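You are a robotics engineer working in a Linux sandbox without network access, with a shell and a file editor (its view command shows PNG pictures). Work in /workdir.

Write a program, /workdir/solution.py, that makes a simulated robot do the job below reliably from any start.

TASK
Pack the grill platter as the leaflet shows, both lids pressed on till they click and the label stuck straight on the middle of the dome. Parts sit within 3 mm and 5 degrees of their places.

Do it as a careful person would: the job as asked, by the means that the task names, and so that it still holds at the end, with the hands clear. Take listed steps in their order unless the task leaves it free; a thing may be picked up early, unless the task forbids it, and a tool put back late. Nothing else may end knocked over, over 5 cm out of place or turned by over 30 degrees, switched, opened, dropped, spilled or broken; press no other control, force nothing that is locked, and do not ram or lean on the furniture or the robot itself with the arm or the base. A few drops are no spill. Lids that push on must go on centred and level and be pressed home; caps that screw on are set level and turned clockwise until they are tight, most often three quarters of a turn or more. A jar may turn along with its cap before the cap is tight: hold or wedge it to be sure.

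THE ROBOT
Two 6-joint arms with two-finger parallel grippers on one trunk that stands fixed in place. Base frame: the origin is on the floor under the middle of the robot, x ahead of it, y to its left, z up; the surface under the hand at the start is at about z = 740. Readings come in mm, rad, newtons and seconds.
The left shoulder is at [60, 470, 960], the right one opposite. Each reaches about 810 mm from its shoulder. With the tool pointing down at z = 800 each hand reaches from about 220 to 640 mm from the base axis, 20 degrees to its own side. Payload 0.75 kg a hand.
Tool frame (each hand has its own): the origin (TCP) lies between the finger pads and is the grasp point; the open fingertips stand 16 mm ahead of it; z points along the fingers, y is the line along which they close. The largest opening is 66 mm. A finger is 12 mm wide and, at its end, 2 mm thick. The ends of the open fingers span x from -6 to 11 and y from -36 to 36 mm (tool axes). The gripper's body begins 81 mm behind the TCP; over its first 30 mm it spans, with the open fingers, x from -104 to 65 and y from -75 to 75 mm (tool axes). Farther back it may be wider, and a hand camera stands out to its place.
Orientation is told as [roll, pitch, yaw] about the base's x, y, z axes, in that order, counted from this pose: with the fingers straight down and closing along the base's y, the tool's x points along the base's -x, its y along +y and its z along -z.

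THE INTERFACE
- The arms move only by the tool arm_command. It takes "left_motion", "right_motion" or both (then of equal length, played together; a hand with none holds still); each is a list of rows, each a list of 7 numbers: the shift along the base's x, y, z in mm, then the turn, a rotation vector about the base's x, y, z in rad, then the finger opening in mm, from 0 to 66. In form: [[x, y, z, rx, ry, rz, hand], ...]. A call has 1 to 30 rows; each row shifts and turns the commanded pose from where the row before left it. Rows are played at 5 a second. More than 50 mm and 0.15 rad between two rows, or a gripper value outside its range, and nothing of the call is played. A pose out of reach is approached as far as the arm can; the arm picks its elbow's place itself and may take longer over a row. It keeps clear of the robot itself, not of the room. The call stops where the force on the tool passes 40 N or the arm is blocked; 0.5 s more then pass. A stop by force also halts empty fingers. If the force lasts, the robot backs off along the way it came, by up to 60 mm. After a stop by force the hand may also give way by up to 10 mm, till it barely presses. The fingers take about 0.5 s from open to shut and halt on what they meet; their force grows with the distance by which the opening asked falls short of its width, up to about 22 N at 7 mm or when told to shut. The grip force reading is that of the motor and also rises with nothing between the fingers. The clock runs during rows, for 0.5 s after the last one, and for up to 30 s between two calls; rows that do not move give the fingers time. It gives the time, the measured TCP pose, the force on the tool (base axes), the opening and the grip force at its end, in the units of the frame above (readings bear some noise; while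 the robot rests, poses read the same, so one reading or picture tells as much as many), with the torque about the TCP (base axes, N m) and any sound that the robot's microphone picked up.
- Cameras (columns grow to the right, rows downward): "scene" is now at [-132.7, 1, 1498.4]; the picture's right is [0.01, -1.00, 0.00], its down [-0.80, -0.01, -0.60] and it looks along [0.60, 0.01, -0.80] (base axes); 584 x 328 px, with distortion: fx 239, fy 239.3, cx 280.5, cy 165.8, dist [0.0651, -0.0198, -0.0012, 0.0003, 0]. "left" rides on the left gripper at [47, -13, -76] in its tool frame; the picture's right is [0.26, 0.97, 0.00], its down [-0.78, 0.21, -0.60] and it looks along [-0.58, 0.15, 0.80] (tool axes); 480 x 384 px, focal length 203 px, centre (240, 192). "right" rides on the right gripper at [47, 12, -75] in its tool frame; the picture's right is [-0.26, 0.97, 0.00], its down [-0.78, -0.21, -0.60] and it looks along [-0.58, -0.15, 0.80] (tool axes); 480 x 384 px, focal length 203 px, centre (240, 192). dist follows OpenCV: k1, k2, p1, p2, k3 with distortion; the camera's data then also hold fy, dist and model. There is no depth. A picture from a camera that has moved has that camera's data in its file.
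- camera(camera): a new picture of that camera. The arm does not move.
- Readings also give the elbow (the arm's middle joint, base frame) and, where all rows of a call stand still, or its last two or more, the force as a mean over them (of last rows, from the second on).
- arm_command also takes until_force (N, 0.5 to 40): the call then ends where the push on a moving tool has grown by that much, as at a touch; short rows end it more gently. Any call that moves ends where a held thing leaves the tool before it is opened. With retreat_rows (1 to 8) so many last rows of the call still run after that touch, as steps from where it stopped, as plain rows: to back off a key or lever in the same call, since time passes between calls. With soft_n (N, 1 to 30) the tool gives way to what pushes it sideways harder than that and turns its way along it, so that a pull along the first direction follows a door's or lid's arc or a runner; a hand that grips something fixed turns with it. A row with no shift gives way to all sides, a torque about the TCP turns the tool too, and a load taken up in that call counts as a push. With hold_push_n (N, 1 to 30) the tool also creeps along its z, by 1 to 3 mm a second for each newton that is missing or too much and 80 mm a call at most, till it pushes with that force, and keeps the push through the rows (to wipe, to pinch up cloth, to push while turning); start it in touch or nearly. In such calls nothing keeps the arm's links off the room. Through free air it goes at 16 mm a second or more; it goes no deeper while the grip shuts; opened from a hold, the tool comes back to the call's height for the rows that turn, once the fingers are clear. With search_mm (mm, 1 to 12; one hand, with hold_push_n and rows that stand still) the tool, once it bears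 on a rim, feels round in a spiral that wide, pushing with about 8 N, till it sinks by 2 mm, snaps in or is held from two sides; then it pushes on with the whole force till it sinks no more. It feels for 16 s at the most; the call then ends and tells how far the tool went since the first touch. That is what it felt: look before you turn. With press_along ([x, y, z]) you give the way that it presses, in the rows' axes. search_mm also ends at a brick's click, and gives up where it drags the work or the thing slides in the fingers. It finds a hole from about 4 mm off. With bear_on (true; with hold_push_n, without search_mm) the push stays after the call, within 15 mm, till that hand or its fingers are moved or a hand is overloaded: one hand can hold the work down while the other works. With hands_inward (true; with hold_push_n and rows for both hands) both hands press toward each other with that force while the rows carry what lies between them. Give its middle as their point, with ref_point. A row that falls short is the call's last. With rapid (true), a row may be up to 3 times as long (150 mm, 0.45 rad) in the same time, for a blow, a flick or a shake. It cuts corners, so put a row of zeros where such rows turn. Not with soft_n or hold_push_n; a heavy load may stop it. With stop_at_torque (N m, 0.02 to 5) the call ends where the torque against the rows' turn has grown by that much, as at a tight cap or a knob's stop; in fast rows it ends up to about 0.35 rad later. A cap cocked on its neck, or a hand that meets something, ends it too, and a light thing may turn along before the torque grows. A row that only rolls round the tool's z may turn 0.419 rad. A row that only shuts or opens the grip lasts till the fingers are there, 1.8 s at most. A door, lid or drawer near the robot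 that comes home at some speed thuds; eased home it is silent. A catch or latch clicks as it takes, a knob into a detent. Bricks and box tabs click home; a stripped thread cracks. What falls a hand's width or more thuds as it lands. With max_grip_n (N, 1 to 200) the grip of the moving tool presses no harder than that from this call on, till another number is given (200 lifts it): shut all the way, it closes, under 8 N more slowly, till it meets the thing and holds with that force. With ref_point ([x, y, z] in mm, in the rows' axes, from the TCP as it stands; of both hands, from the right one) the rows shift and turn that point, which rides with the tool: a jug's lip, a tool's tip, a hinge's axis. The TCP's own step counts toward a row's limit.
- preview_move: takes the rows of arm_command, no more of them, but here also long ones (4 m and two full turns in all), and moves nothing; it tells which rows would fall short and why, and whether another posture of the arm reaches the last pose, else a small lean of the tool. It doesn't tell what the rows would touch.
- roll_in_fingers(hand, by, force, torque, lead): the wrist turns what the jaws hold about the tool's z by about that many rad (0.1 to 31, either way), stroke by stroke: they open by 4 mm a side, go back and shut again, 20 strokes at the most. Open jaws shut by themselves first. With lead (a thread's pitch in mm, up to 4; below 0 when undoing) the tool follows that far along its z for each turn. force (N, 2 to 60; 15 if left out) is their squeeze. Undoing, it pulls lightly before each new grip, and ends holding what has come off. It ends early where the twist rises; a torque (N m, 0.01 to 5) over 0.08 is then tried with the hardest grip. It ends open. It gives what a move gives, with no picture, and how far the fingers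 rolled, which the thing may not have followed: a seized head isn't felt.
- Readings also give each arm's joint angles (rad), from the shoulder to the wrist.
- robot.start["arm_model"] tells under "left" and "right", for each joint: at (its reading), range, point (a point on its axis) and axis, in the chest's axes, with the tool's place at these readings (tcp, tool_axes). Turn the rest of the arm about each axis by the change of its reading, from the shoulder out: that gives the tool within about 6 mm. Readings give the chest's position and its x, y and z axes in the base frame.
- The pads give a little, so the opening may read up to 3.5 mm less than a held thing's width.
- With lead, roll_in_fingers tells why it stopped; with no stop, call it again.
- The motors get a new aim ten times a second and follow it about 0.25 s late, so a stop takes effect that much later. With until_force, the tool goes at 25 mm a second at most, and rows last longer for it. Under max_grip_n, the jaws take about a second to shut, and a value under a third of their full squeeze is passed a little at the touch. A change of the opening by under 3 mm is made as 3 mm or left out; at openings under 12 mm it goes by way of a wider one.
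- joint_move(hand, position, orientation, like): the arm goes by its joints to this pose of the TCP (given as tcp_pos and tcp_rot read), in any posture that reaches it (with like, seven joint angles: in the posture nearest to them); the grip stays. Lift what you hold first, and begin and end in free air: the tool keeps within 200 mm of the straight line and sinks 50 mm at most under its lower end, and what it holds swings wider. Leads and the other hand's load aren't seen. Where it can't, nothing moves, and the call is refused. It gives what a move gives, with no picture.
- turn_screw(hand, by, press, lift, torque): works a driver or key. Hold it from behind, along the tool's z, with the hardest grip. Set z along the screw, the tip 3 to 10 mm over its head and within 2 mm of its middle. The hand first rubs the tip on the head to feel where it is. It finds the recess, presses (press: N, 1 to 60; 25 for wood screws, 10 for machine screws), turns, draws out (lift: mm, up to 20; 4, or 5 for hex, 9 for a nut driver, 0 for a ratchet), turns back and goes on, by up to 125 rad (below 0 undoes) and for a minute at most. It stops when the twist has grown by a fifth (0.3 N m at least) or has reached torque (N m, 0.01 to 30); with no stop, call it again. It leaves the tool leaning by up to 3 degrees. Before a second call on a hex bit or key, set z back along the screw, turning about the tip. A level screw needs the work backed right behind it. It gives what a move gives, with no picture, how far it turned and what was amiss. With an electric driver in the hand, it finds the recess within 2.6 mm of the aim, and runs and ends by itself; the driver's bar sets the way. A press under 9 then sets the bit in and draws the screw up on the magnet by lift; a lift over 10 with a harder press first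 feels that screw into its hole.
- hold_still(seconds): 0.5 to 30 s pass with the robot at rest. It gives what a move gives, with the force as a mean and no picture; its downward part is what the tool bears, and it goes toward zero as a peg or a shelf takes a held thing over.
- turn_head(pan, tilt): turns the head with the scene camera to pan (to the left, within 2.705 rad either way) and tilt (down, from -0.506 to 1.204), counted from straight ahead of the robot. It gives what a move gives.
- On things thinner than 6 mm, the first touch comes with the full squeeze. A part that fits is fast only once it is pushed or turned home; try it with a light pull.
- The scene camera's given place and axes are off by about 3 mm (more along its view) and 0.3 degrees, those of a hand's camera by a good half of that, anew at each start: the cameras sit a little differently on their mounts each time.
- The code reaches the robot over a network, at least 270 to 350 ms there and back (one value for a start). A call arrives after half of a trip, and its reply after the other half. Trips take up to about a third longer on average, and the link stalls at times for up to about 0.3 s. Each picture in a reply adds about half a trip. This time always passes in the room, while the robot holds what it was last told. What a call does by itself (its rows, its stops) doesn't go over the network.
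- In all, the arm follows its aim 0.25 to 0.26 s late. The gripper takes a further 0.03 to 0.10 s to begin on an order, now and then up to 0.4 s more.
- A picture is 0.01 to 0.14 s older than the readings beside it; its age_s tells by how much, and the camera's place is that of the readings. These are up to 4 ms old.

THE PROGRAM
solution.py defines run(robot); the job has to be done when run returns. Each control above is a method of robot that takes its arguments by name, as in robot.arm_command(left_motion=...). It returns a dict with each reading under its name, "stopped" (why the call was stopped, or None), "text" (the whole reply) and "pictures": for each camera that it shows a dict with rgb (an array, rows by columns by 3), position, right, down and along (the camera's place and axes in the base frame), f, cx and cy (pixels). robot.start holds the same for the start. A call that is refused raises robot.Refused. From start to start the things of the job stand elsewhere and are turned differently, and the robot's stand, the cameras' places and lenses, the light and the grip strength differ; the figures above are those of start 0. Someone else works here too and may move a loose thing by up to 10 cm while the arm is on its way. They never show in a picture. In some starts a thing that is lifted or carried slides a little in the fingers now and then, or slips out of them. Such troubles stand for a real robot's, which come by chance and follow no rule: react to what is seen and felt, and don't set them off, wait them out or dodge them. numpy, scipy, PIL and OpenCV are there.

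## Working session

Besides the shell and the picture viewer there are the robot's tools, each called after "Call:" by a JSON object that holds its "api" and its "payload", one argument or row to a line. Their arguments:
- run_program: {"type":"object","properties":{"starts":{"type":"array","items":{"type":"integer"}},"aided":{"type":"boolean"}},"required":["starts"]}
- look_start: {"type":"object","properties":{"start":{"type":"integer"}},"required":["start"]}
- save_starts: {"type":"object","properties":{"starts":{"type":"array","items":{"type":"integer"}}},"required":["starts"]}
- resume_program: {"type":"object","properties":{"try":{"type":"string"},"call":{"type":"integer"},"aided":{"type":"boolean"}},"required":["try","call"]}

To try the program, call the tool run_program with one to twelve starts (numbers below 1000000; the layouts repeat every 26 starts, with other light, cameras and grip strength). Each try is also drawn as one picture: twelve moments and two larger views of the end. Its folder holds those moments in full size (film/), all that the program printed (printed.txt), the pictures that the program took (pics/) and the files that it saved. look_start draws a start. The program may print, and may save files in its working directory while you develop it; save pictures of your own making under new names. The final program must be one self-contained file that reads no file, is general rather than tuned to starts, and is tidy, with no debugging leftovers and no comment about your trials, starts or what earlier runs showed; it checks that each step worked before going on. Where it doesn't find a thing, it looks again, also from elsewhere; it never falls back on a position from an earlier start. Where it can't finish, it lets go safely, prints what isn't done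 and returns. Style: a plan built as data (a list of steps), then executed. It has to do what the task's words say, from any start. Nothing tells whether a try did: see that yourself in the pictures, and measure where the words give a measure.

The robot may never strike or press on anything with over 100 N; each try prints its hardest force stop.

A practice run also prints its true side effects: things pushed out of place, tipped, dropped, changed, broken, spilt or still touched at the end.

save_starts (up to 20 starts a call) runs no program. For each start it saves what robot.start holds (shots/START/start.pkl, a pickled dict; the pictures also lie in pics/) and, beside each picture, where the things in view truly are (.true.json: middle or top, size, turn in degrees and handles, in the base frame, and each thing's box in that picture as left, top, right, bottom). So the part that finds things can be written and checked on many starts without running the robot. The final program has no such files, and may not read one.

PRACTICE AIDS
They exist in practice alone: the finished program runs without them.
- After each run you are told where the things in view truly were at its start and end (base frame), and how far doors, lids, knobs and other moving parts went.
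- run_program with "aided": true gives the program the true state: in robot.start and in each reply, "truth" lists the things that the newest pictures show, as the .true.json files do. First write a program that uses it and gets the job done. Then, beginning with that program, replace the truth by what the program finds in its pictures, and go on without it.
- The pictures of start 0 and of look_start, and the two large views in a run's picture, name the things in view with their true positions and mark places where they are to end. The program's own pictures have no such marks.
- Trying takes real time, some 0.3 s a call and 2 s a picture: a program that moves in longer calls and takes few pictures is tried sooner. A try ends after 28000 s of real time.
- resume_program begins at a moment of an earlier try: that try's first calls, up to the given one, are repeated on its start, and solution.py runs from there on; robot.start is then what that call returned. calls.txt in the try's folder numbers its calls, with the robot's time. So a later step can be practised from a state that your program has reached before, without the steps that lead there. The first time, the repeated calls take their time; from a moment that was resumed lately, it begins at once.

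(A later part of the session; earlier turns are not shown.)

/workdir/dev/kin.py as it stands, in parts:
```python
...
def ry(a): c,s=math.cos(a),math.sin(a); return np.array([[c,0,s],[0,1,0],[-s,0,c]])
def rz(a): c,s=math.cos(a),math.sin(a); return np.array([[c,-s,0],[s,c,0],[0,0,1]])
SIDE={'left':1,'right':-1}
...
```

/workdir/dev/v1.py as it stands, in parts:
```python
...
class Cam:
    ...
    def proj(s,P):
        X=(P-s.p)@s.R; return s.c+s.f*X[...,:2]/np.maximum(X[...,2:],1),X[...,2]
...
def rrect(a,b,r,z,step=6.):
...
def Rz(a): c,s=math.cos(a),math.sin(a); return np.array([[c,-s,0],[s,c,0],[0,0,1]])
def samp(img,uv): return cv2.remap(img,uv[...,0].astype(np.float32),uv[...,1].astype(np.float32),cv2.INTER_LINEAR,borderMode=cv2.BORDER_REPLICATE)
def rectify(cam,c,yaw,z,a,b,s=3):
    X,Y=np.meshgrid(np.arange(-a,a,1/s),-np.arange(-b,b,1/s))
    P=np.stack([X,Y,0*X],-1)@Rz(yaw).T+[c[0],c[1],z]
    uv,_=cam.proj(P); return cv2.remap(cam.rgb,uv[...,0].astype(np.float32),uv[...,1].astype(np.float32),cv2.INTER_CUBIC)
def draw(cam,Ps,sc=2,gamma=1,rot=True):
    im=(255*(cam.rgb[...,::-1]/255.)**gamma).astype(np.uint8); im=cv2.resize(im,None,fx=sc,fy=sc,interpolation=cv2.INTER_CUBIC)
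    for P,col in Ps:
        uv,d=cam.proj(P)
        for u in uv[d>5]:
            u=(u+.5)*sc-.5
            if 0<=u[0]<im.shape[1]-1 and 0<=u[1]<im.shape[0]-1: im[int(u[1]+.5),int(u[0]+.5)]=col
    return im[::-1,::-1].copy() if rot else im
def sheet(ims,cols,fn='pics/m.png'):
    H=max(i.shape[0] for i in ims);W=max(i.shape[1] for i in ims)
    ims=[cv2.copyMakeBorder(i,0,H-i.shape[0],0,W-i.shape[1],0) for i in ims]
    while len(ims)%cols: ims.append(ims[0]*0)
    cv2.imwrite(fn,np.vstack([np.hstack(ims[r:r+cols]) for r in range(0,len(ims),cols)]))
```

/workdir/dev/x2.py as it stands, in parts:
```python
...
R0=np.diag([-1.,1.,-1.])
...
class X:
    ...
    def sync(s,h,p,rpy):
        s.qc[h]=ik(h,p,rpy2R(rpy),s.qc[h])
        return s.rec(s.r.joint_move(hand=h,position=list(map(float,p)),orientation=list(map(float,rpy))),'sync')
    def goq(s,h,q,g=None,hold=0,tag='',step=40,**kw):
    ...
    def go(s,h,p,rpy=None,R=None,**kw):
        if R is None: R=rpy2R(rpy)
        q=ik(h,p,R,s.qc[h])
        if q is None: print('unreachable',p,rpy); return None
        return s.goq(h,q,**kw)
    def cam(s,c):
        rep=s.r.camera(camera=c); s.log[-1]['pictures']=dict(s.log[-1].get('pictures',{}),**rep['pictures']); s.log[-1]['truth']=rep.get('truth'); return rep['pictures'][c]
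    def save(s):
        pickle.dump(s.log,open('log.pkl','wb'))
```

View /workdir/pics/m.png

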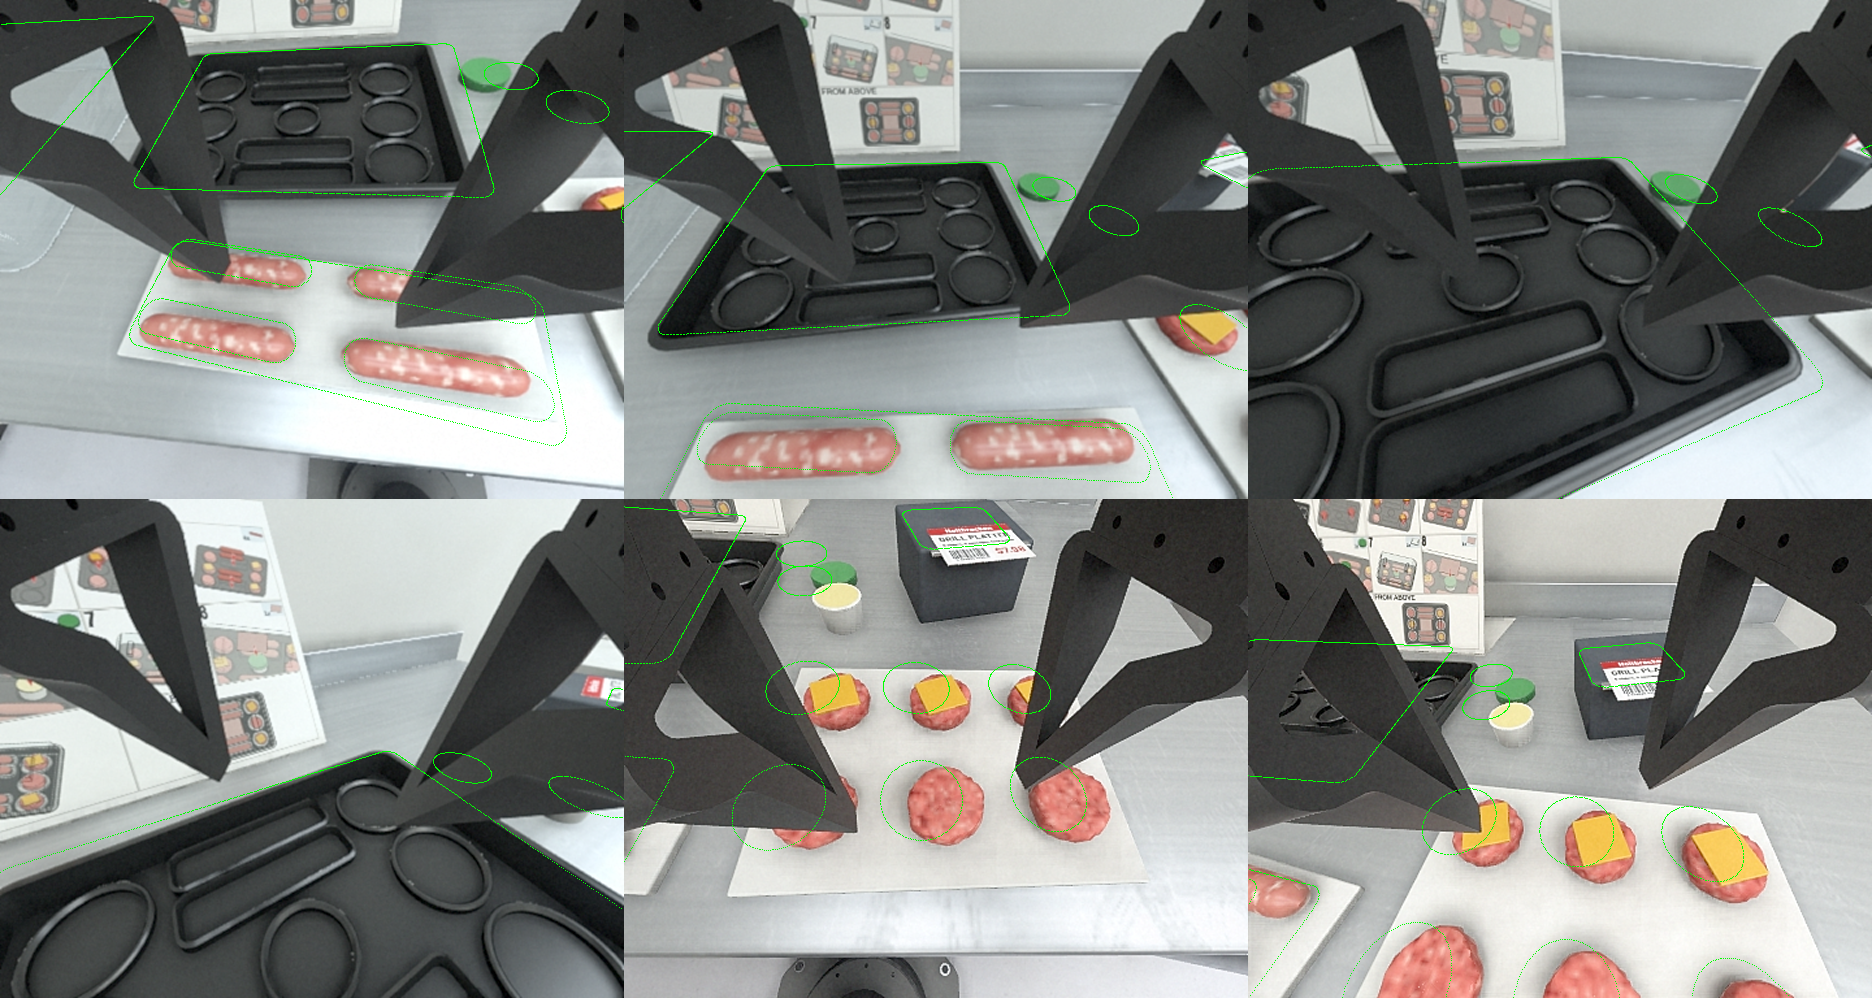

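```bash
cd /workdir; cat >> dev/v1.py <<'E'
def ring(r,z,n=36):
    a=np.arange(n)*2*math.pi/n; return np.c_[r*np.cos(a),r*np.sin(a),np.full(n,z)]
def capsule():
    P=[]
    for x,r in ((43,12),(47,11.3),(50,9.7),(53,6.6),(54.5,3.4),(55,0.5)):
        c=ring(r,0,24)
        for sx in(1,-1): P.append(np.c_[np.full(24,sx*x),c[:,0],np.maximum(c[:,1]+11,0)])
    return np.vstack(P)
SH={'patty':np.vstack([ring(23.5,0),ring(25.5,3),ring(26,9),ring(25.5,15),ring(23.5,18)]),'saus':capsule(),
    'lid':np.vstack([ring(28,0),ring(28,11)]),'butter':ring(22,31),
    'tray':np.vstack([rrect(160,120,14,26,2)[0],rrect(160,120,14,22,2)[0],rrect(146,106,10,0,2)[0]])}
def feats(rgb):
    I=cv2.GaussianBlur(rgb.astype(np.float32),(0,0),0.7)+4; r,g,b=I[...,0],I[...,1],I[...,2]; S=r+g+b
    return {'patty':np.clip((r-b)/S*4,-.1,.6)*1.6,'saus':np.clip((r-b)/S*4,-.1,.6)*1.6,'butter':np.clip((r-b)/S*8,-.1,1),'lid':np.clip((g-r)/S*4,-.1,1),'tray':-np.clip(S/3,40,140)/100}
def silhouette(cam,V,step=3.):
    uv,d=cam.proj(V); ok=d>15
    if ok.sum()<3: return np.zeros((0,3)),np.zeros((0,2))
    V,uv=V[ok],uv[ok]; idx=cv2.convexHull(uv.astype(np.float32),returnPoints=False)[:,0]
    a,b=idx,np.roll(idx,-1); e=uv[b]-uv[a]; ln=np.linalg.norm(e,axis=1)+1e-9; cum=np.r_[0,np.cumsum(ln)]
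    t=np.arange(step/2,cum[-1],step); k=np.searchsorted(cum,t)-1; f=(t-cum[k])/ln[k]
    da,db=d[ok][a[k]],d[ok][b[k]]; f=f*da/(f*da+(1-f)*db)
    P=V[a[k]]+(V[b[k]]-V[a[k]])*f[:,None]; n=np.c_[e[k,1],-e[k,0]]/ln[k,None]
    if len(t) and ((uv[a[k]]-uv.mean(0))*n).sum()<0: n=-n
    return P,n
def search(img,mask,uv,n,rng,minc=0.12):
    t=np.arange(-rng-1.5,rng+1.6,0.5); U=uv[:,None]+n[:,None]*t[None,:,None]
    if len(uv)==0: return np.zeros(0),np.zeros(0,bool)
    pr=samp(img,U); m=cv2.remap(mask,U[...,0].astype(np.float32),U[...,1].astype(np.float32),cv2.INTER_NEAREST,borderValue=1)
    g=pr[:,:-4]-pr[:,4:]; tt=t[2:-2]; sc=g*(1-0.5*(tt/(rng+1))**2); k=np.clip(sc.argmax(1),1,len(tt)-2); i=np.arange(len(uv))
    a,b,c=g[i,k-1],g[i,k],g[i,k+1]; off=np.clip(0.5*(a-c)/np.minimum(a-2*b+c,-1e-6),-1,1)*0.5
    return tt[k]+off,(b>minc)&(m[:,2:-2][i,k]==0)&(m[:,len(t)//2]==0)
def fit(cam,objs,mask,rngs=(30,20,12,7,4,3,2),sp=15,sr=.1):
    F=feats(cam.rgb)
    for rng in rngs:
        Ps=[];Ns=[];Ts=[]
        for k,V in objs:
            P,n=silhouette(cam,V); uv,_=cam.proj(P); v=(uv>0).all(1)&(uv<[480,384]).all(1); P,n,uv=P[v],n[v],uv[v]
            o,ok=search(F[k],mask,uv,n,rng); Ps.append(P[ok]);Ns.append(n[ok]);Ts.append((uv+n*o[:,None])[ok])
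        P,n,T=map(np.vstack,(Ps,Ns,Ts))
        for it in range(5):
            uv,d=cam.proj(P); r=((T-uv)*n).sum(1); X=(P-cam.p)@cam.R
            G=np.c_[n*cam.f/d[:,None],-(n*X[:,:2]).sum(1)*cam.f/d**2]@cam.R.T
            J=np.c_[-G,-np.cross(P-cam.p,G)]; s=max(rng/4,.6); w=1/(1+(r/s)**2)/s**2
            W=np.diag([1/sp**2]*3+[1/sr**2]*3); e=np.r_[cam.p-cam.p0,Rot.from_matrix(cam.R@cam.R0.T).as_rotvec()]
            H=J.T@(J*w[:,None])+W; dx=np.linalg.solve(H,J.T@(w*r)-W@e)
            cam.p=cam.p+dx[:3]; cam.R=Rot.from_rotvec(dx[3:]).as_matrix()@cam.R
    cam.cov=np.linalg.inv(H); return len(r),np.median(np.abs(r))
KIND={'plain patty':'patty','cheese-topped patty':'patty','beef sausage':'saus','cup lid':'lid','butter cup':'butter','platter tray':'tray'}
def truthobjs(tr):
    return [(KIND[t['name']],SH[KIND[t['name']]]@Rz(math.radians(t['yaw'])).T+[t['centre'][0],t['centre'][1],t['foot_top_z'][0]]) for t in tr if t['name'] in KIND]
def fmask(cams):
    m=np.max([c.rgb.mean(2) for c in cams],0)<95
    return cv2.dilate(m.astype(np.uint8),np.ones((7,7),np.uint8))
E
cat > dev/t.py <<'E'
exec(open('dev/v1.py').read())
np.set_printoptions(precision=1,suppress=True,linewidth=170,formatter={'float':lambda v:'%6.1f'%v})
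Ls=[pickle.load(open(f'runs/00{i}_start0/log.pkl','rb')) for i in (7,6,4)]
C=[(h,Cam(l['pictures'][h])) for L in Ls for l in L[1:] for h in ('left','right') if h in l.get('pictures',{})]
M={h:fmask([c for k,c in C if k==h]) for h in('left','right')}; pickle.dump(M,open('dev/masks.pkl','wb'))
O=truthobjs(Ls[0][0]['truth'])
for i,(h,c) in enumerate(C):
    if 18<=i<26 or 31<=i<35: continue
    n,r=fit(c,O,M[h]); sg=1 if h=='left' else -1
    tcp=np.array([0.4*sg,-6,90]); 
    print(i,h,n,round(r,2),'cam',c.p-c.p0,'tcp',c.p+c.R@tcp-c.p0-c.R0@tcp,'rot',np.degrees(Rot.from_matrix(c.R@c.R0.T).as_rotvec()),'sd',np.sqrt(np.diag(c.cov))*[1,1,1,57,57,57])
pickle.dump([(h,c.__dict__) for h,c in C],open('dev/cams0.pkl','wb'))
ims=[rectify(C[i][1],(523,217),math.radians(-88),748,170,130,2.7) for i in (26,27,0,6)]
sheet([(255*np.clip(i[...,::-1]/110.,0,1)).astype(np.uint8) for i in ims],2)
E
python3 dev/t.py
```

```text
0 left 484 0.53 cam [  -0.6    2.8    3.1] tcp [  -0.8   -1.0    2.5] rot [  -1.0    0.6   -3.8] sd [   0.1    0.3    0.2    0.1    0.0    0.0]
1 left 507 0.53 cam [  -0.0    2.9    2.7] tcp [  -0.3   -0.9    2.2] rot [  -0.9    0.6   -3.8] sd [   0.1    0.3    0.2    0.1    0.0    0.0]
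2 left 613 0.62 cam [   0.1    3.6    2.4] tcp [  -0.1   -0.5    2.1] rot [  -0.7    0.4   -3.9] sd [   0.1    0.2    0.1    0.1    0.0    0.0]
3 left 490 0.42 cam [  -0.7    3.8    1.3] tcp [  -1.0   -0.1    1.3] rot [  -0.2    0.0   -3.7] sd [   0.2    0.3    0.2    0.1    0.0    0.0]
4 left 482 0.52 cam [  -1.7    2.7    0.4] tcp [  -1.6   -0.9    0.6] rot [  -0.1   -0.2   -3.7] sd [   0.2    0.3    0.2    0.0    0.0    0.0]
5 left 637 0.6 cam [   0.1    3.7    1.9] tcp [  -0.1   -0.5    1.7] rot [  -0.7    0.3   -3.9] sd [   0.1    0.3    0.1    0.1    0.0    0.0]
6 left 182 0.15 cam [   0.7    3.4    2.3] tcp [  -0.4    0.0    2.6] rot [  -0.1   -0.3   -3.6] sd [   0.3    0.6    0.4    0.1    0.1    0.0]
7 left 182 0.59 cam [ -12.5  -11.6   -3.6] tcp [  -9.9  -10.7   -1.6] rot [   1.5   -2.6   -0.8] sd [   0.3    0.8    0.5    0.1    0.1    0.1]
8 left 157 0.22 cam [  -0.2    3.4    0.3] tcp [  -1.0   -0.1    1.1] rot [   0.1   -0.8   -3.5] sd [   0.8    1.0    0.4    0.1    0.2    0.2]
9 left 148 0.09 cam [  -5.9    0.1    1.1] tcp [  -5.7   -1.4    2.3] rot [   1.5   -1.6   -2.4] sd [   5.0   12.3    2.8    1.4    1.3    1.6]
10 left 151 0.1 cam [  -5.4    0.1    1.0] tcp [  -5.3   -1.6    2.1] rot [   1.3   -1.5   -2.5] sd [   5.0   12.3    3.2    1.3    1.3    1.6]
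11 left 152 0.15 cam [  -6.7   -4.0   -1.0] tcp [  -5.8   -5.0    0.4] rot [   1.3   -1.9   -2.1] sd [   2.2    2.5    0.6    0.3    0.4    0.4]
12 right 333 0.42 cam [  -7.2    5.4   -1.0] tcp [  -3.0   10.9    0.6] rot [   2.7   -2.8    2.7] sd [   0.3    0.3    0.3    0.1    0.1    0.0]
13 right 362 0.43 cam [  -7.2    5.4   -0.7] tcp [  -3.1   11.0    1.1] rot [   2.6   -2.8    2.7] sd [   0.2    0.3    0.2    0.1    0.1    0.0]
14 right 452 0.5 cam [  -7.3    5.4    0.5] tcp [  -3.6   11.0    2.9] rot [   2.4   -2.8    2.8] sd [   0.2    0.3    0.1    0.1    0.1    0.0]
15 right 413 0.55 cam [  -8.0    5.9    1.0] tcp [  -4.9   11.3    4.4] rot [   2.1   -3.0    2.8] sd [   0.2    0.3    0.2    0.1    0.1    0.0]
16 right 456 0.54 cam [  -8.4    6.3    0.4] tcp [  -5.0   11.4    3.7] rot [   2.1   -3.1    2.7] sd [   0.2    0.3    0.1    0.1    0.1    0.0]
17 right 495 0.59 cam [  -9.3    8.4   -0.5] tcp [  -5.0   12.8    2.6] rot [   1.5   -3.4    2.8] sd [   0.2    0.2    0.1    0.1    0.1    0.0]
26 left 238 0.28 cam [  -1.8   -4.9    1.7] tcp [  -1.1   -7.3    1.7] rot [   0.3    0.1   -4.1] sd [   0.9    0.7    0.2    0.1    0.2    0.0]
27 left 166 0.08 cam [  -1.2   -3.0    1.0] tcp [  -0.5   -5.2    1.0] rot [   0.5    0.1   -3.6] sd [   0.7    1.1    0.1    0.2    0.1    0.1]
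28 left 251 0.09 cam [  -2.3    2.0    0.3] tcp [  -1.2   -1.4    0.4] rot [  -0.3   -0.3   -3.6] sd [   0.1    0.4    0.3    0.1    0.1    0.0]
29 left 253 0.21 cam [   0.9    4.0    0.6] tcp [   1.5    1.0    1.5] rot [   2.4   -0.3   -2.8] sd [   0.1    1.4    0.2    0.1    0.1    0.2]
30 left 523 0.71 cam [  -0.9    2.9    0.8] tcp [  -0.2   -0.7    0.6] rot [  -0.4    0.1   -3.7] sd [   0.1    0.2    0.1    0.0    0.0    0.0]
35 left 180 0.19 cam [  -9.2   -0.0   -0.6] tcp [  -7.4   -2.7    1.6] rot [   1.5   -1.7   -3.2] sd [   2.6    1.4    1.0    0.2    0.5    0.1]
36 left 190 0.18 cam [  -6.4    3.2   -0.4] tcp [  -5.0   -0.4    1.2] rot [   1.0   -1.2   -3.7] sd [   2.5    0.8    1.1    0.1    0.5    0.1]
37 left 194 0.23 cam [  -2.7   -5.9    4.6] tcp [  -2.4   -7.1    4.8] rot [   1.8   -0.3   -3.0] sd [   1.7    1.5    0.5    0.2    0.3    0.1]
38 left 215 0.16 cam [  -1.8    5.4    1.1] tcp [  -1.4    1.0    1.7] rot [   0.1   -0.5   -4.0] sd [   1.8    0.7    0.4    0.1    0.4    0.0]
39 left 108 0.1 cam [  -1.3    0.2    3.3] tcp [  -1.6   -2.2    3.1] rot [   1.0    0.2   -3.1] sd [   5.2    6.6    8.6    1.0    2.5    1.0]
40 left 225 0.17 cam [   0.5    3.4    0.9] tcp [   0.4   -0.2    1.0] rot [   0.7   -0.1   -3.7] sd [   0.8    0.6    0.3    0.1    0.2    0.1]
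41 left 227 0.27 cam [ -15.6   -1.6    0.5] tcp [ -12.7   -4.5    1.9] rot [   0.1   -1.7   -3.7] sd [   0.5    1.2    0.4    0.2    0.1    0.0]
```

View /workdir/pics/m.png

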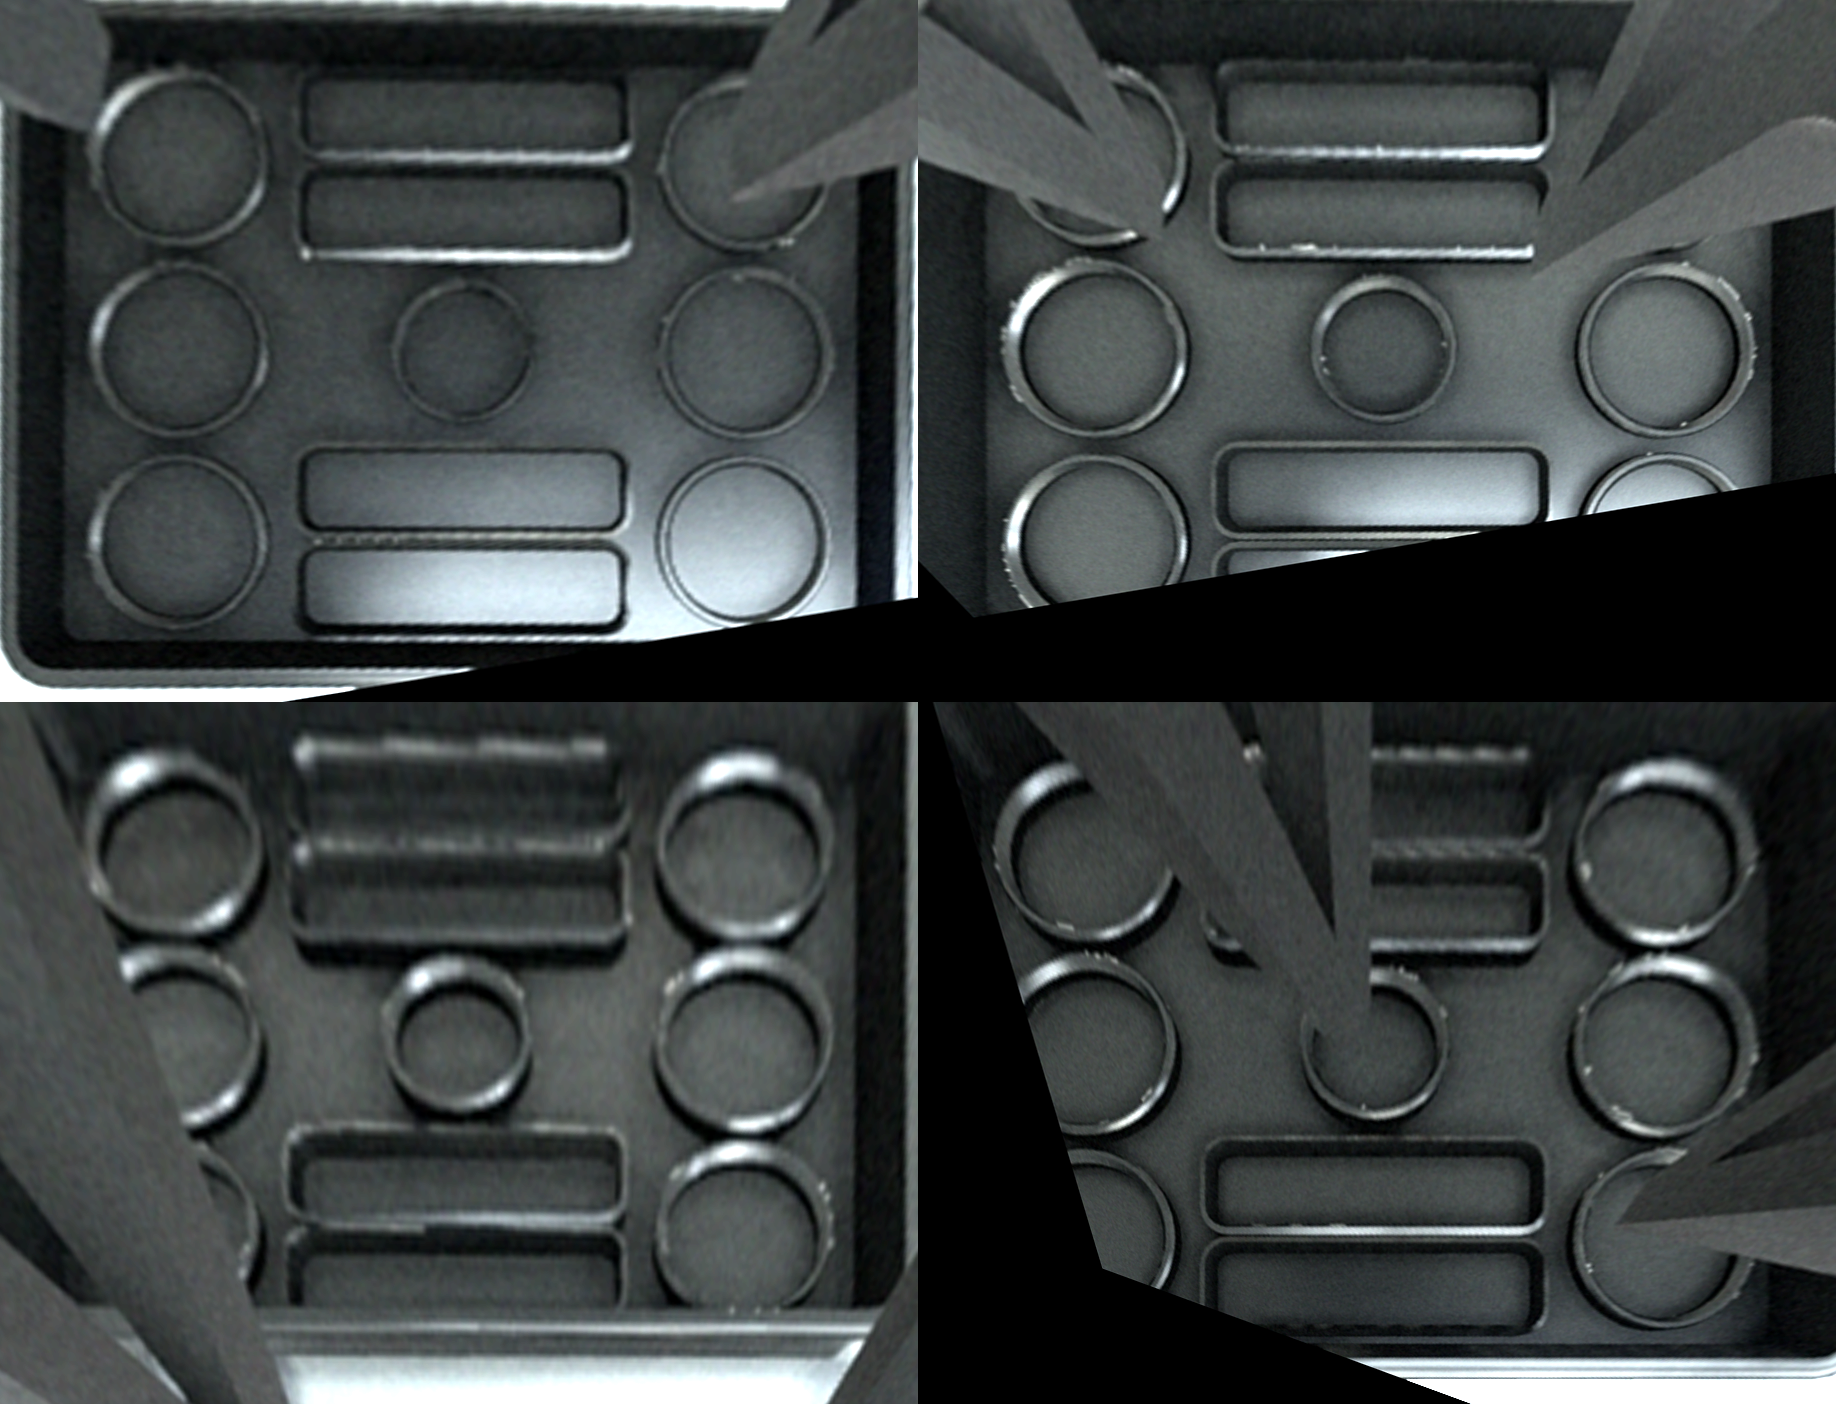

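```bash
cd /workdir; cat > dev/t2.py <<'E'
exec(open('dev/v1.py').read())
from scipy.optimize import least_squares
import scipy.sparse as sps
np.set_printoptions(precision=1,suppress=True,linewidth=170,formatter={'float':lambda v:'%6.1f'%v})
M=pickle.load(open('dev/masks.pkl','rb'))
C=[]
for h,d in pickle.load(open('dev/cams0.pkl','rb')):
    c=Cam.__new__(Cam); c.__dict__=d; C.append(c)
use=[0,1,2,3,4,5,6,8,9,26,27,28,30,37,38,40]
C=[C[i] for i in use]
TR=Rz(math.radians(-88)); T0=np.array([523,217,740.])
par=dict(px=105,py=71,s1=51.5,s2=87.5,zf=2,ri=28.5,rit=28.5,zi=6,ro=32.5,rob=32.5,zo=8,ci=22,co=26,sa=58,sb=14.5,soa=61.5,sob=17.5,szi=7,szo=8,fa=146,fb=106,ta=153,tb=113,zt=26,oa=160,ob=120,zl=22,rc=14,bz=0)
keys=list(par)
def walls(p):
    # (family, base points, normal(wall facing), kind +1 bottom/-1 top)
    out=[]
    def add(name,c,a,b,r,z,face,top,n0):
        P,N=n0; a0,b0,r0=name[1:]
        Q=P-N*r0; Q=Q*[ (a-r)/(a0-r0) if a0>r0 else 0,(b-r)/(b0-r0) if b0>r0 else 0,0]+N*r+[c[0],c[1],z]
        out.append((name[0],Q,N*face,top))
    def A(nm,c,a0,b0,r0,a,b,r,z,face,top): add((nm,a0,b0,r0),c,a,b,r,z,face,top,BASE.setdefault((a0,b0,r0),rrect(a0,b0,r0,0,4)))
    cs=[((sx*p['px'],k*p['py']),0) for sx in(1,-1) for k in(-1,0,1)]+[((0,0),1)]
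    for c,k in cs:
        di=(p['ci']-p['ri'])*k; do=(p['co']-p['ro'])*k
        for nm,r,z,f,t in(('ib',p['ri']+di,p['zf'],-1,0),('it',p['rit']+di,p['zi'],-1,1),('ot',p['ro']+do,p['zo'],1,1),('ob',p['rob']+do,p['zf'],1,0)): A(nm+'c'*k,c,30,30,30,r,r,r,z,f,t)
    for y in(p['s1'],p['s2'],-p['s1'],-p['s2']):
        A('sib',(0,y),58,14,5,p['sa'],p['sb'],5,p['zf'],-1,0); A('sit',(0,y),58,14,5,p['sa'],p['sb'],5,p['szi'],-1,1)
        A('sot',(0,y),61,17,8,p['soa'],p['sob'],8,p['szo'],1,1)
    A('fl',(0,0),146,106,8,p['fa'],p['fb'],8,p['zf'],-1,0); A('fi',(0,0),153,113,8,p['ta'],p['tb'],8,p['zt'],-1,1)
    A('sil',(0,0),160,120,14,p['oa'],p['ob'],p['rc'],26,-1,2)
    A('sin',(0,0),160,120,14,p['oa'],p['ob'],p['rc'],p['zl'],1,3)
    return out
BASE={}
def flat(p):
    W=walls(p); return np.concatenate([[w[0]]*len(w[1]) for w in W]),np.vstack([w[1] for w in W])@TR.T+T0,np.vstack([w[2] for w in W])@TR.T,np.concatenate([[w[3]]*len(w[1]) for w in W])
for rnd,rng in enumerate((5,4,3,2,2,1.5)):
    nm,P,N,top=flat(par); obs=[]
    for c in C:
        lg=np.log(cv2.GaussianBlur(c.rgb.astype(np.float32).mean(2),(0,0),0.6)+8); lin=np.clip(c.rgb.astype(np.float32).mean(2),0,255)/100
        V=c.p-P; V/=np.linalg.norm(V,axis=1)[:,None]; uv,d=c.proj(P)
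        t=np.cross(N,[0,0,1]); e=c.proj(P+t*.5)[0]-uv; n=np.c_[e[:,1],-e[:,0]]; n/=np.linalg.norm(n,axis=1)[:,None]
        up=c.proj(P+[0,0,1.])[0]-uv; w=(up*n).sum(1); n*=np.sign(w)[:,None]  # n points up the wall
        X=((P+V*((766-P[:,2])/V[:,2])[:,None])-T0)@TR; ins=((abs(X[:,0])<151)&(abs(X[:,1])<111))|(P[:,2]>760)
        ok=((V*N).sum(1)>.15)&(abs(w)>.25)&ins&(uv>3).all(1)&(uv<[477,381]).all(1)&(d>20)&~((top==3)&(V[:,2]<.6))
        i=np.where(ok)[0]; n=n[i]*np.where((top[i]==0)|(top[i]==3),1,-1)[:,None]   # bright -> dark along n
        o,g=search(lg,M['left'],uv[i],n,rng,.1); o2,g2=search(lin,M['left'],uv[i],n,rng,.3); sil=top[i]>=2; o=np.where(sil,o2,o); g=np.where(sil,g2,g)
        obs.append((i[g],n[g],(uv[i]+n*o[:,None])[g]))
    x0=np.array([par[k] for k in keys],float); base=[(c.p.copy(),c.R.copy()) for c in C]
    def res(x):
        _,P,_,_=flat(dict(zip(keys,x))); r=[]
        for j,c in enumerate(C):
            d=x[len(keys)+6*j:][:6]; c.p=base[j][0]+d[:3]; c.R=Rot.from_rotvec(d[3:]/100).as_matrix()@base[j][1]
            i,n,T=obs[j]; r.append(((c.proj(P[i])[0]-T)*n).sum(1))
        return np.concatenate(r+[(x[:len(keys)]-x0)*.3,[(x[keys.index('oa')]-160)*300]])
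    s=least_squares(res,np.r_[x0,np.zeros(6*len(C))],loss='soft_l1',f_scale=.4,max_nfev=8); r=res(s.x)
    par=dict(zip(keys,s.x)); print(rng,len(r),np.median(abs(r)).round(2),{k:round(float(v),1) for k,v in par.items()})
fam=np.concatenate([nm[o[0]] for o in obs])
for f in sorted(set(fam)): rr=r[:len(fam)][fam==f]; print(f,len(rr),np.median(rr).round(2),np.median(abs(rr)).round(2),end='; ')
print()
for j,c in zip(use,C):
    tcp=np.array([0.4,-6,90]); print(j,'tcp',c.p+c.R@tcp-c.p0-c.R0@tcp,'rot',np.degrees(Rot.from_matrix(c.R@c.R0.T).as_rotvec()))
nm,P,N,top=flat(par)
sheet([draw(C[k],[(P[obs[k][0]],(0,255,0))],2,.5) for k in (6,11)],2)
E
time python3 dev/t2.py
```

```text
5 14335 0.45 {'px': 104.6, 'py': 70.6, 's1': 51.3, 's2': 86.4, 'zf': 3.9, 'ri': 29.1, 'rit': 28.7, 'zi': 8.7, 'ro': 31.8, 'rob': 31.8, 'zo': 9.1, 'ci': 23.3, 'co': 26.3, 'sa': 58.9, 'sb': 14.5, 'soa': 61.0, 'sob': 16.6, 'szi': 11.6, 'szo': 9.0, 'fa': 148.6, 'fb': 105.1, 'ta': 152.6, 'tb': 112.9, 'zt': 27.8, 'oa': 160.0, 'ob': 119.6, 'zl': 20.5, 'rc': 14.4, 'bz': -0.0}
4 14369 0.33 {'px': 104.6, 'py': 70.5, 's1': 51.3, 's2': 86.6, 'zf': 4.6, 'ri': 28.5, 'rit': 28.1, 'zi': 9.1, 'ro': 32.5, 'rob': 32.5, 'zo': 9.6, 'ci': 23.1, 'co': 26.8, 'sa': 58.9, 'sb': 13.7, 'soa': 60.1, 'sob': 17.4, 'szi': 12.4, 'szo': 9.7, 'fa': 147.9, 'fb': 105.4, 'ta': 151.9, 'tb': 112.1, 'zt': 28.1, 'oa': 160.0, 'ob': 119.3, 'zl': 16.3, 'rc': 20.0, 'bz': 0.0}
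3 13964 0.29 {'px': 104.6, 'py': 70.3, 's1': 51.3, 's2': 86.5, 'zf': 4.8, 'ri': 28.2, 'rit': 28.0, 'zi': 9.3, 'ro': 32.5, 'rob': 32.6, 'zo': 9.9, 'ci': 22.9, 'co': 26.8, 'sa': 58.8, 'sb': 13.7, 'soa': 60.0, 'sob': 17.3, 'szi': 12.6, 'szo': 9.8, 'fa': 147.8, 'fb': 106.0, 'ta': 151.7, 'tb': 111.8, 'zt': 28.3, 'oa': 160.0, 'ob': 119.5, 'zl': 16.3, 'rc': 19.7, 'bz': 0.0}
2 13900 0.28 {'px': 104.5, 'py': 70.2, 's1': 51.2, 's2': 86.5, 'zf': 5.2, 'ri': 27.9, 'rit': 28.0, 'zi': 9.5, 'ro': 32.5, 'rob': 32.6, 'zo': 10.2, 'ci': 22.6, 'co': 26.8, 'sa': 58.7, 'sb': 13.6, 'soa': 59.8, 'sob': 17.3, 'szi': 12.8, 'szo': 10.0, 'fa': 147.5, 'fb': 106.5, 'ta': 151.7, 'tb': 111.7, 'zt': 28.3, 'oa': 160.0, 'ob': 119.6, 'zl': 16.3, 'rc': 19.7, 'bz': 0.0}
2 13903 0.28 {'px': 104.4, 'py': 70.2, 's1': 51.2, 's2': 86.4, 'zf': 5.3, 'ri': 27.8, 'rit': 28.0, 'zi': 9.6, 'ro': 32.5, 'rob': 32.7, 'zo': 10.3, 'ci': 22.6, 'co': 26.8, 'sa': 58.7, 'sb': 13.5, 'soa': 59.8, 'sob': 17.2, 'szi': 12.9, 'szo': 10.1, 'fa': 147.4, 'fb': 106.9, 'ta': 151.7, 'tb': 111.8, 'zt': 28.3, 'oa': 160.0, 'ob': 119.6, 'zl': 16.3, 'rc': 19.8, 'bz': 0.0}
1.5 13805 0.28 {'px': 104.3, 'py': 70.1, 's1': 51.1, 's2': 86.4, 'zf': 5.6, 'ri': 27.7, 'rit': 28.0, 'zi': 9.6, 'ro': 32.4, 'rob': 32.7, 'zo': 10.4, 'ci': 22.5, 'co': 26.7, 'sa': 58.6, 'sb': 13.5, 'soa': 59.7, 'sob': 17.2, 'szi': 13.0, 'szo': 10.2, 'fa': 147.2, 'fb': 107.0, 'ta': 151.7, 'tb': 111.8, 'zt': 28.3, 'oa': 160.0, 'ob': 119.6, 'zl': 16.3, 'rc': 19.9, 'bz': 0.0}
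fi 1865 0.01 0.16; fl 1530 -0.05 0.36; ib 1133 -0.03 0.34; ibc 235 0.0 0.33; it 1170 0.01 0.27; itc 245 0.22 0.29; ob 812 -0.07 0.29; obc 155 0.13 0.31; ot 831 0.03 0.29; otc 158 0.22 0.3; sib 1389 0.13 0.3; sil 1916 -0.04 0.14; sit 1373 -0.03 0.58; sot 963 -0.06 0.46; 
0 tcp [  -1.5   -2.7    0.4] rot [  -0.9    0.2   -3.4]
1 tcp [  -1.3   -2.6    0.2] rot [  -0.8    0.2   -3.4]
2 tcp [  -1.0   -2.6    0.3] rot [  -0.4    0.1   -3.5]
3 tcp [  -0.7   -1.3    0.4] rot [   0.1   -0.2   -3.6]
4 tcp [  -0.9   -1.6    0.5] rot [  -0.0   -0.2   -3.6]
5 tcp [  -1.0   -2.7    0.0] rot [  -0.2   -0.1   -3.5]
6 tcp [  -0.8   -0.9    1.0] rot [  -0.2   -0.7   -3.5]
8 tcp [  -0.6   -0.6    0.7] rot [   0.3   -0.6   -3.4]
9 tcp [  -0.2    0.1    0.6] rot [   0.9   -0.6   -3.3]
26 tcp [  -1.0   -1.0    1.2] rot [  -0.7   -0.0   -3.9]
27 tcp [  -0.5   -0.6    0.8] rot [  -0.6    0.1   -3.8]
28 tcp [  -1.2   -0.8   -0.0] rot [  -0.5   -0.3   -3.6]
30 tcp [  -1.0   -1.7   -0.1] rot [  -0.5   -0.1   -3.5]
37 tcp [  -1.2   -0.1    0.9] rot [   0.2   -0.4   -3.7]
38 tcp [  -3.8    1.4    1.6] rot [   0.0   -1.1   -4.0]
40 tcp [   0.5   -0.1    0.8] rot [   0.7   -0.1   -3.5]
real	1m1.417s
user	1m7.214s
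sys	0m0.384s
```

View /workdir/pics/m.png

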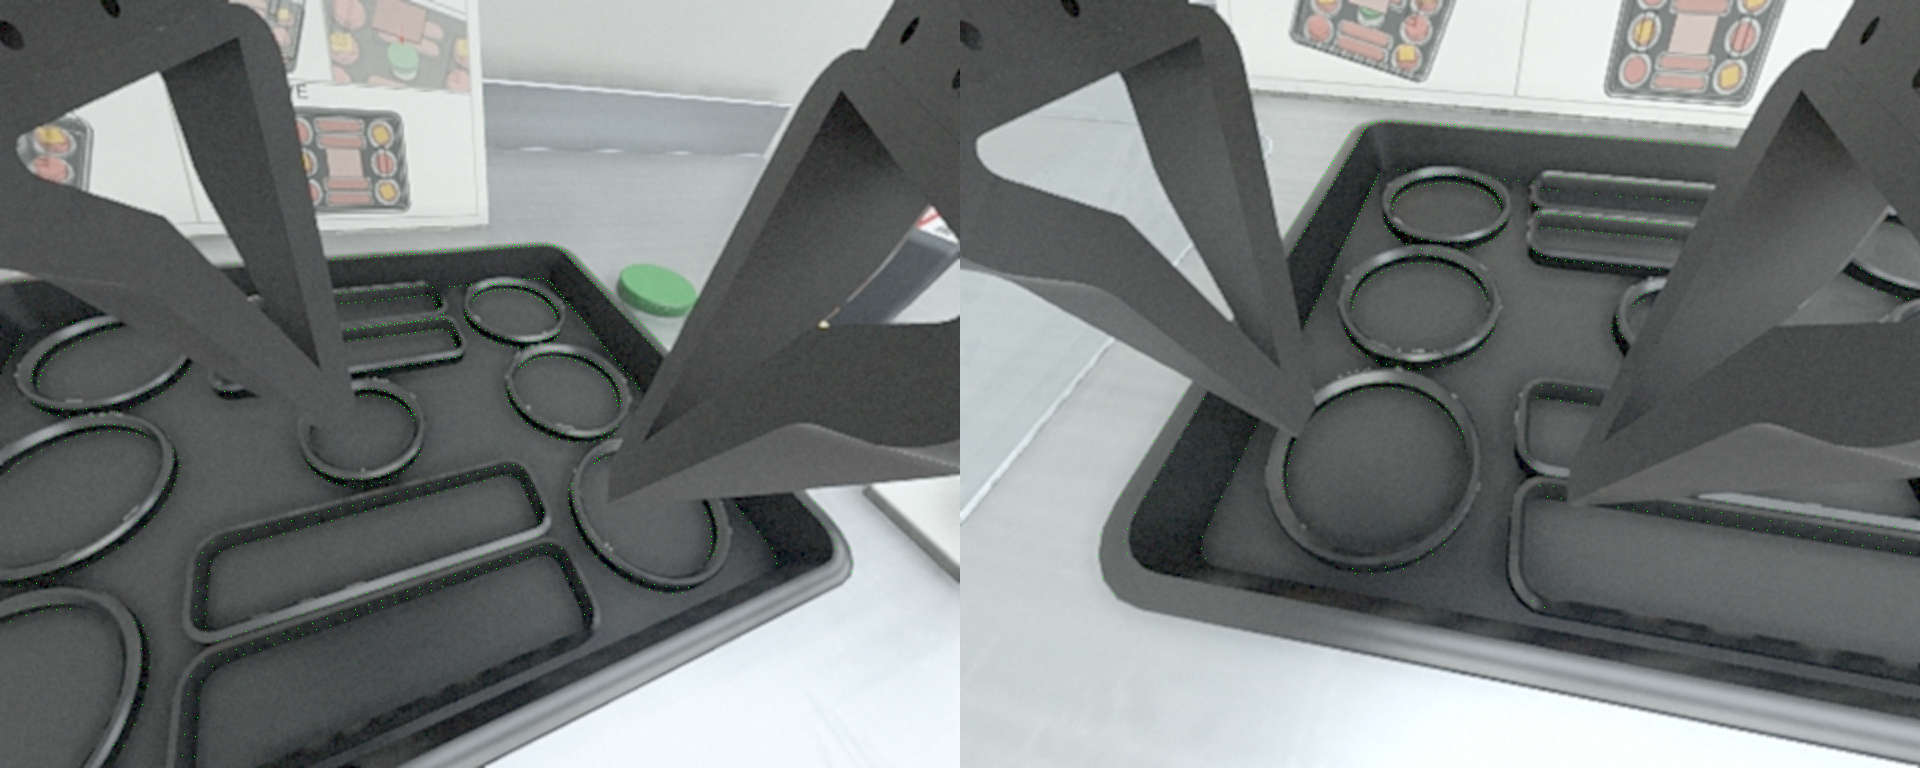

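```bash
cd /workdir
cat > dev/e5.py <<'E'
def tilted(az,tilt): return rz(az)@ry(-tilt)@R0
def run(robot):
    x=X(robot); rng=np.random.default_rng(1)
    T={}
    for t in robot.start['truth']: T.setdefault(t['name'],[]).append(np.array(t['centre']))
    try:
        x.sync('left',[380,250,980],[0,0,0]); x.sync('right',[330,-300,980],[0,0,0])
        for h in SIDE:
            s=SIDE[h]; x.go(h,[560,s*420,1200],R=tilted(-s*.1,1.0))
            for g in (66,52,38,24,10,0,66): x.goq(h,x.qc[h],g=g,hold=3,tag='fing'); x.cam(h)
            x.go(h,[330,s*380,1000],[0,0,0])
        for h in SIDE:
            s=SIDE[h]; S=np.array([60,470*s])
            pts=T.get('plain patty',[])+T.get('cheese-topped patty',[])
            if h=='left': pts=T.get('beef sausage',[])+[T['platter tray'][0]+d for d in([-70,105,0],[70,105,0],[-70,-105,0],[70,-105,0],[0,0,0],[-87,0,0],[87,0,0])]+[p for p in pts if p[1]>-150]
            else: pts=pts+pts+T.get('butter cup',[])
            for P in pts:
                d=P[:2]-S; az=math.atan2(d[1],d[0])+rng.uniform(-.4,.4); tl=max(rng.uniform(-.15,.3),math.asin(min(.75,(np.linalg.norm(d)-560)/200)) if np.linalg.norm(d)>400 else 0)
                R=tilted(az,tl)
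                x.go(h,P-R[:,2]*130+[0,0,15],R=R,hold=2,tag='cal'); x.cam(h)
                x.go(h,P-R[:,2]*60+[0,0,15],R=R,hold=2,tag='cal'); x.cam(h)
                x.go(h,P-R[:,2]*130+[0,0,15],R=R,hold=2,tag='up')
            x.go(h,[330,s*380,1000],[0,0,0])
    finally: x.save()
E
cat dev/kin.py dev/x2.py dev/e5.py > solution.py
```

```text
(no output)
```

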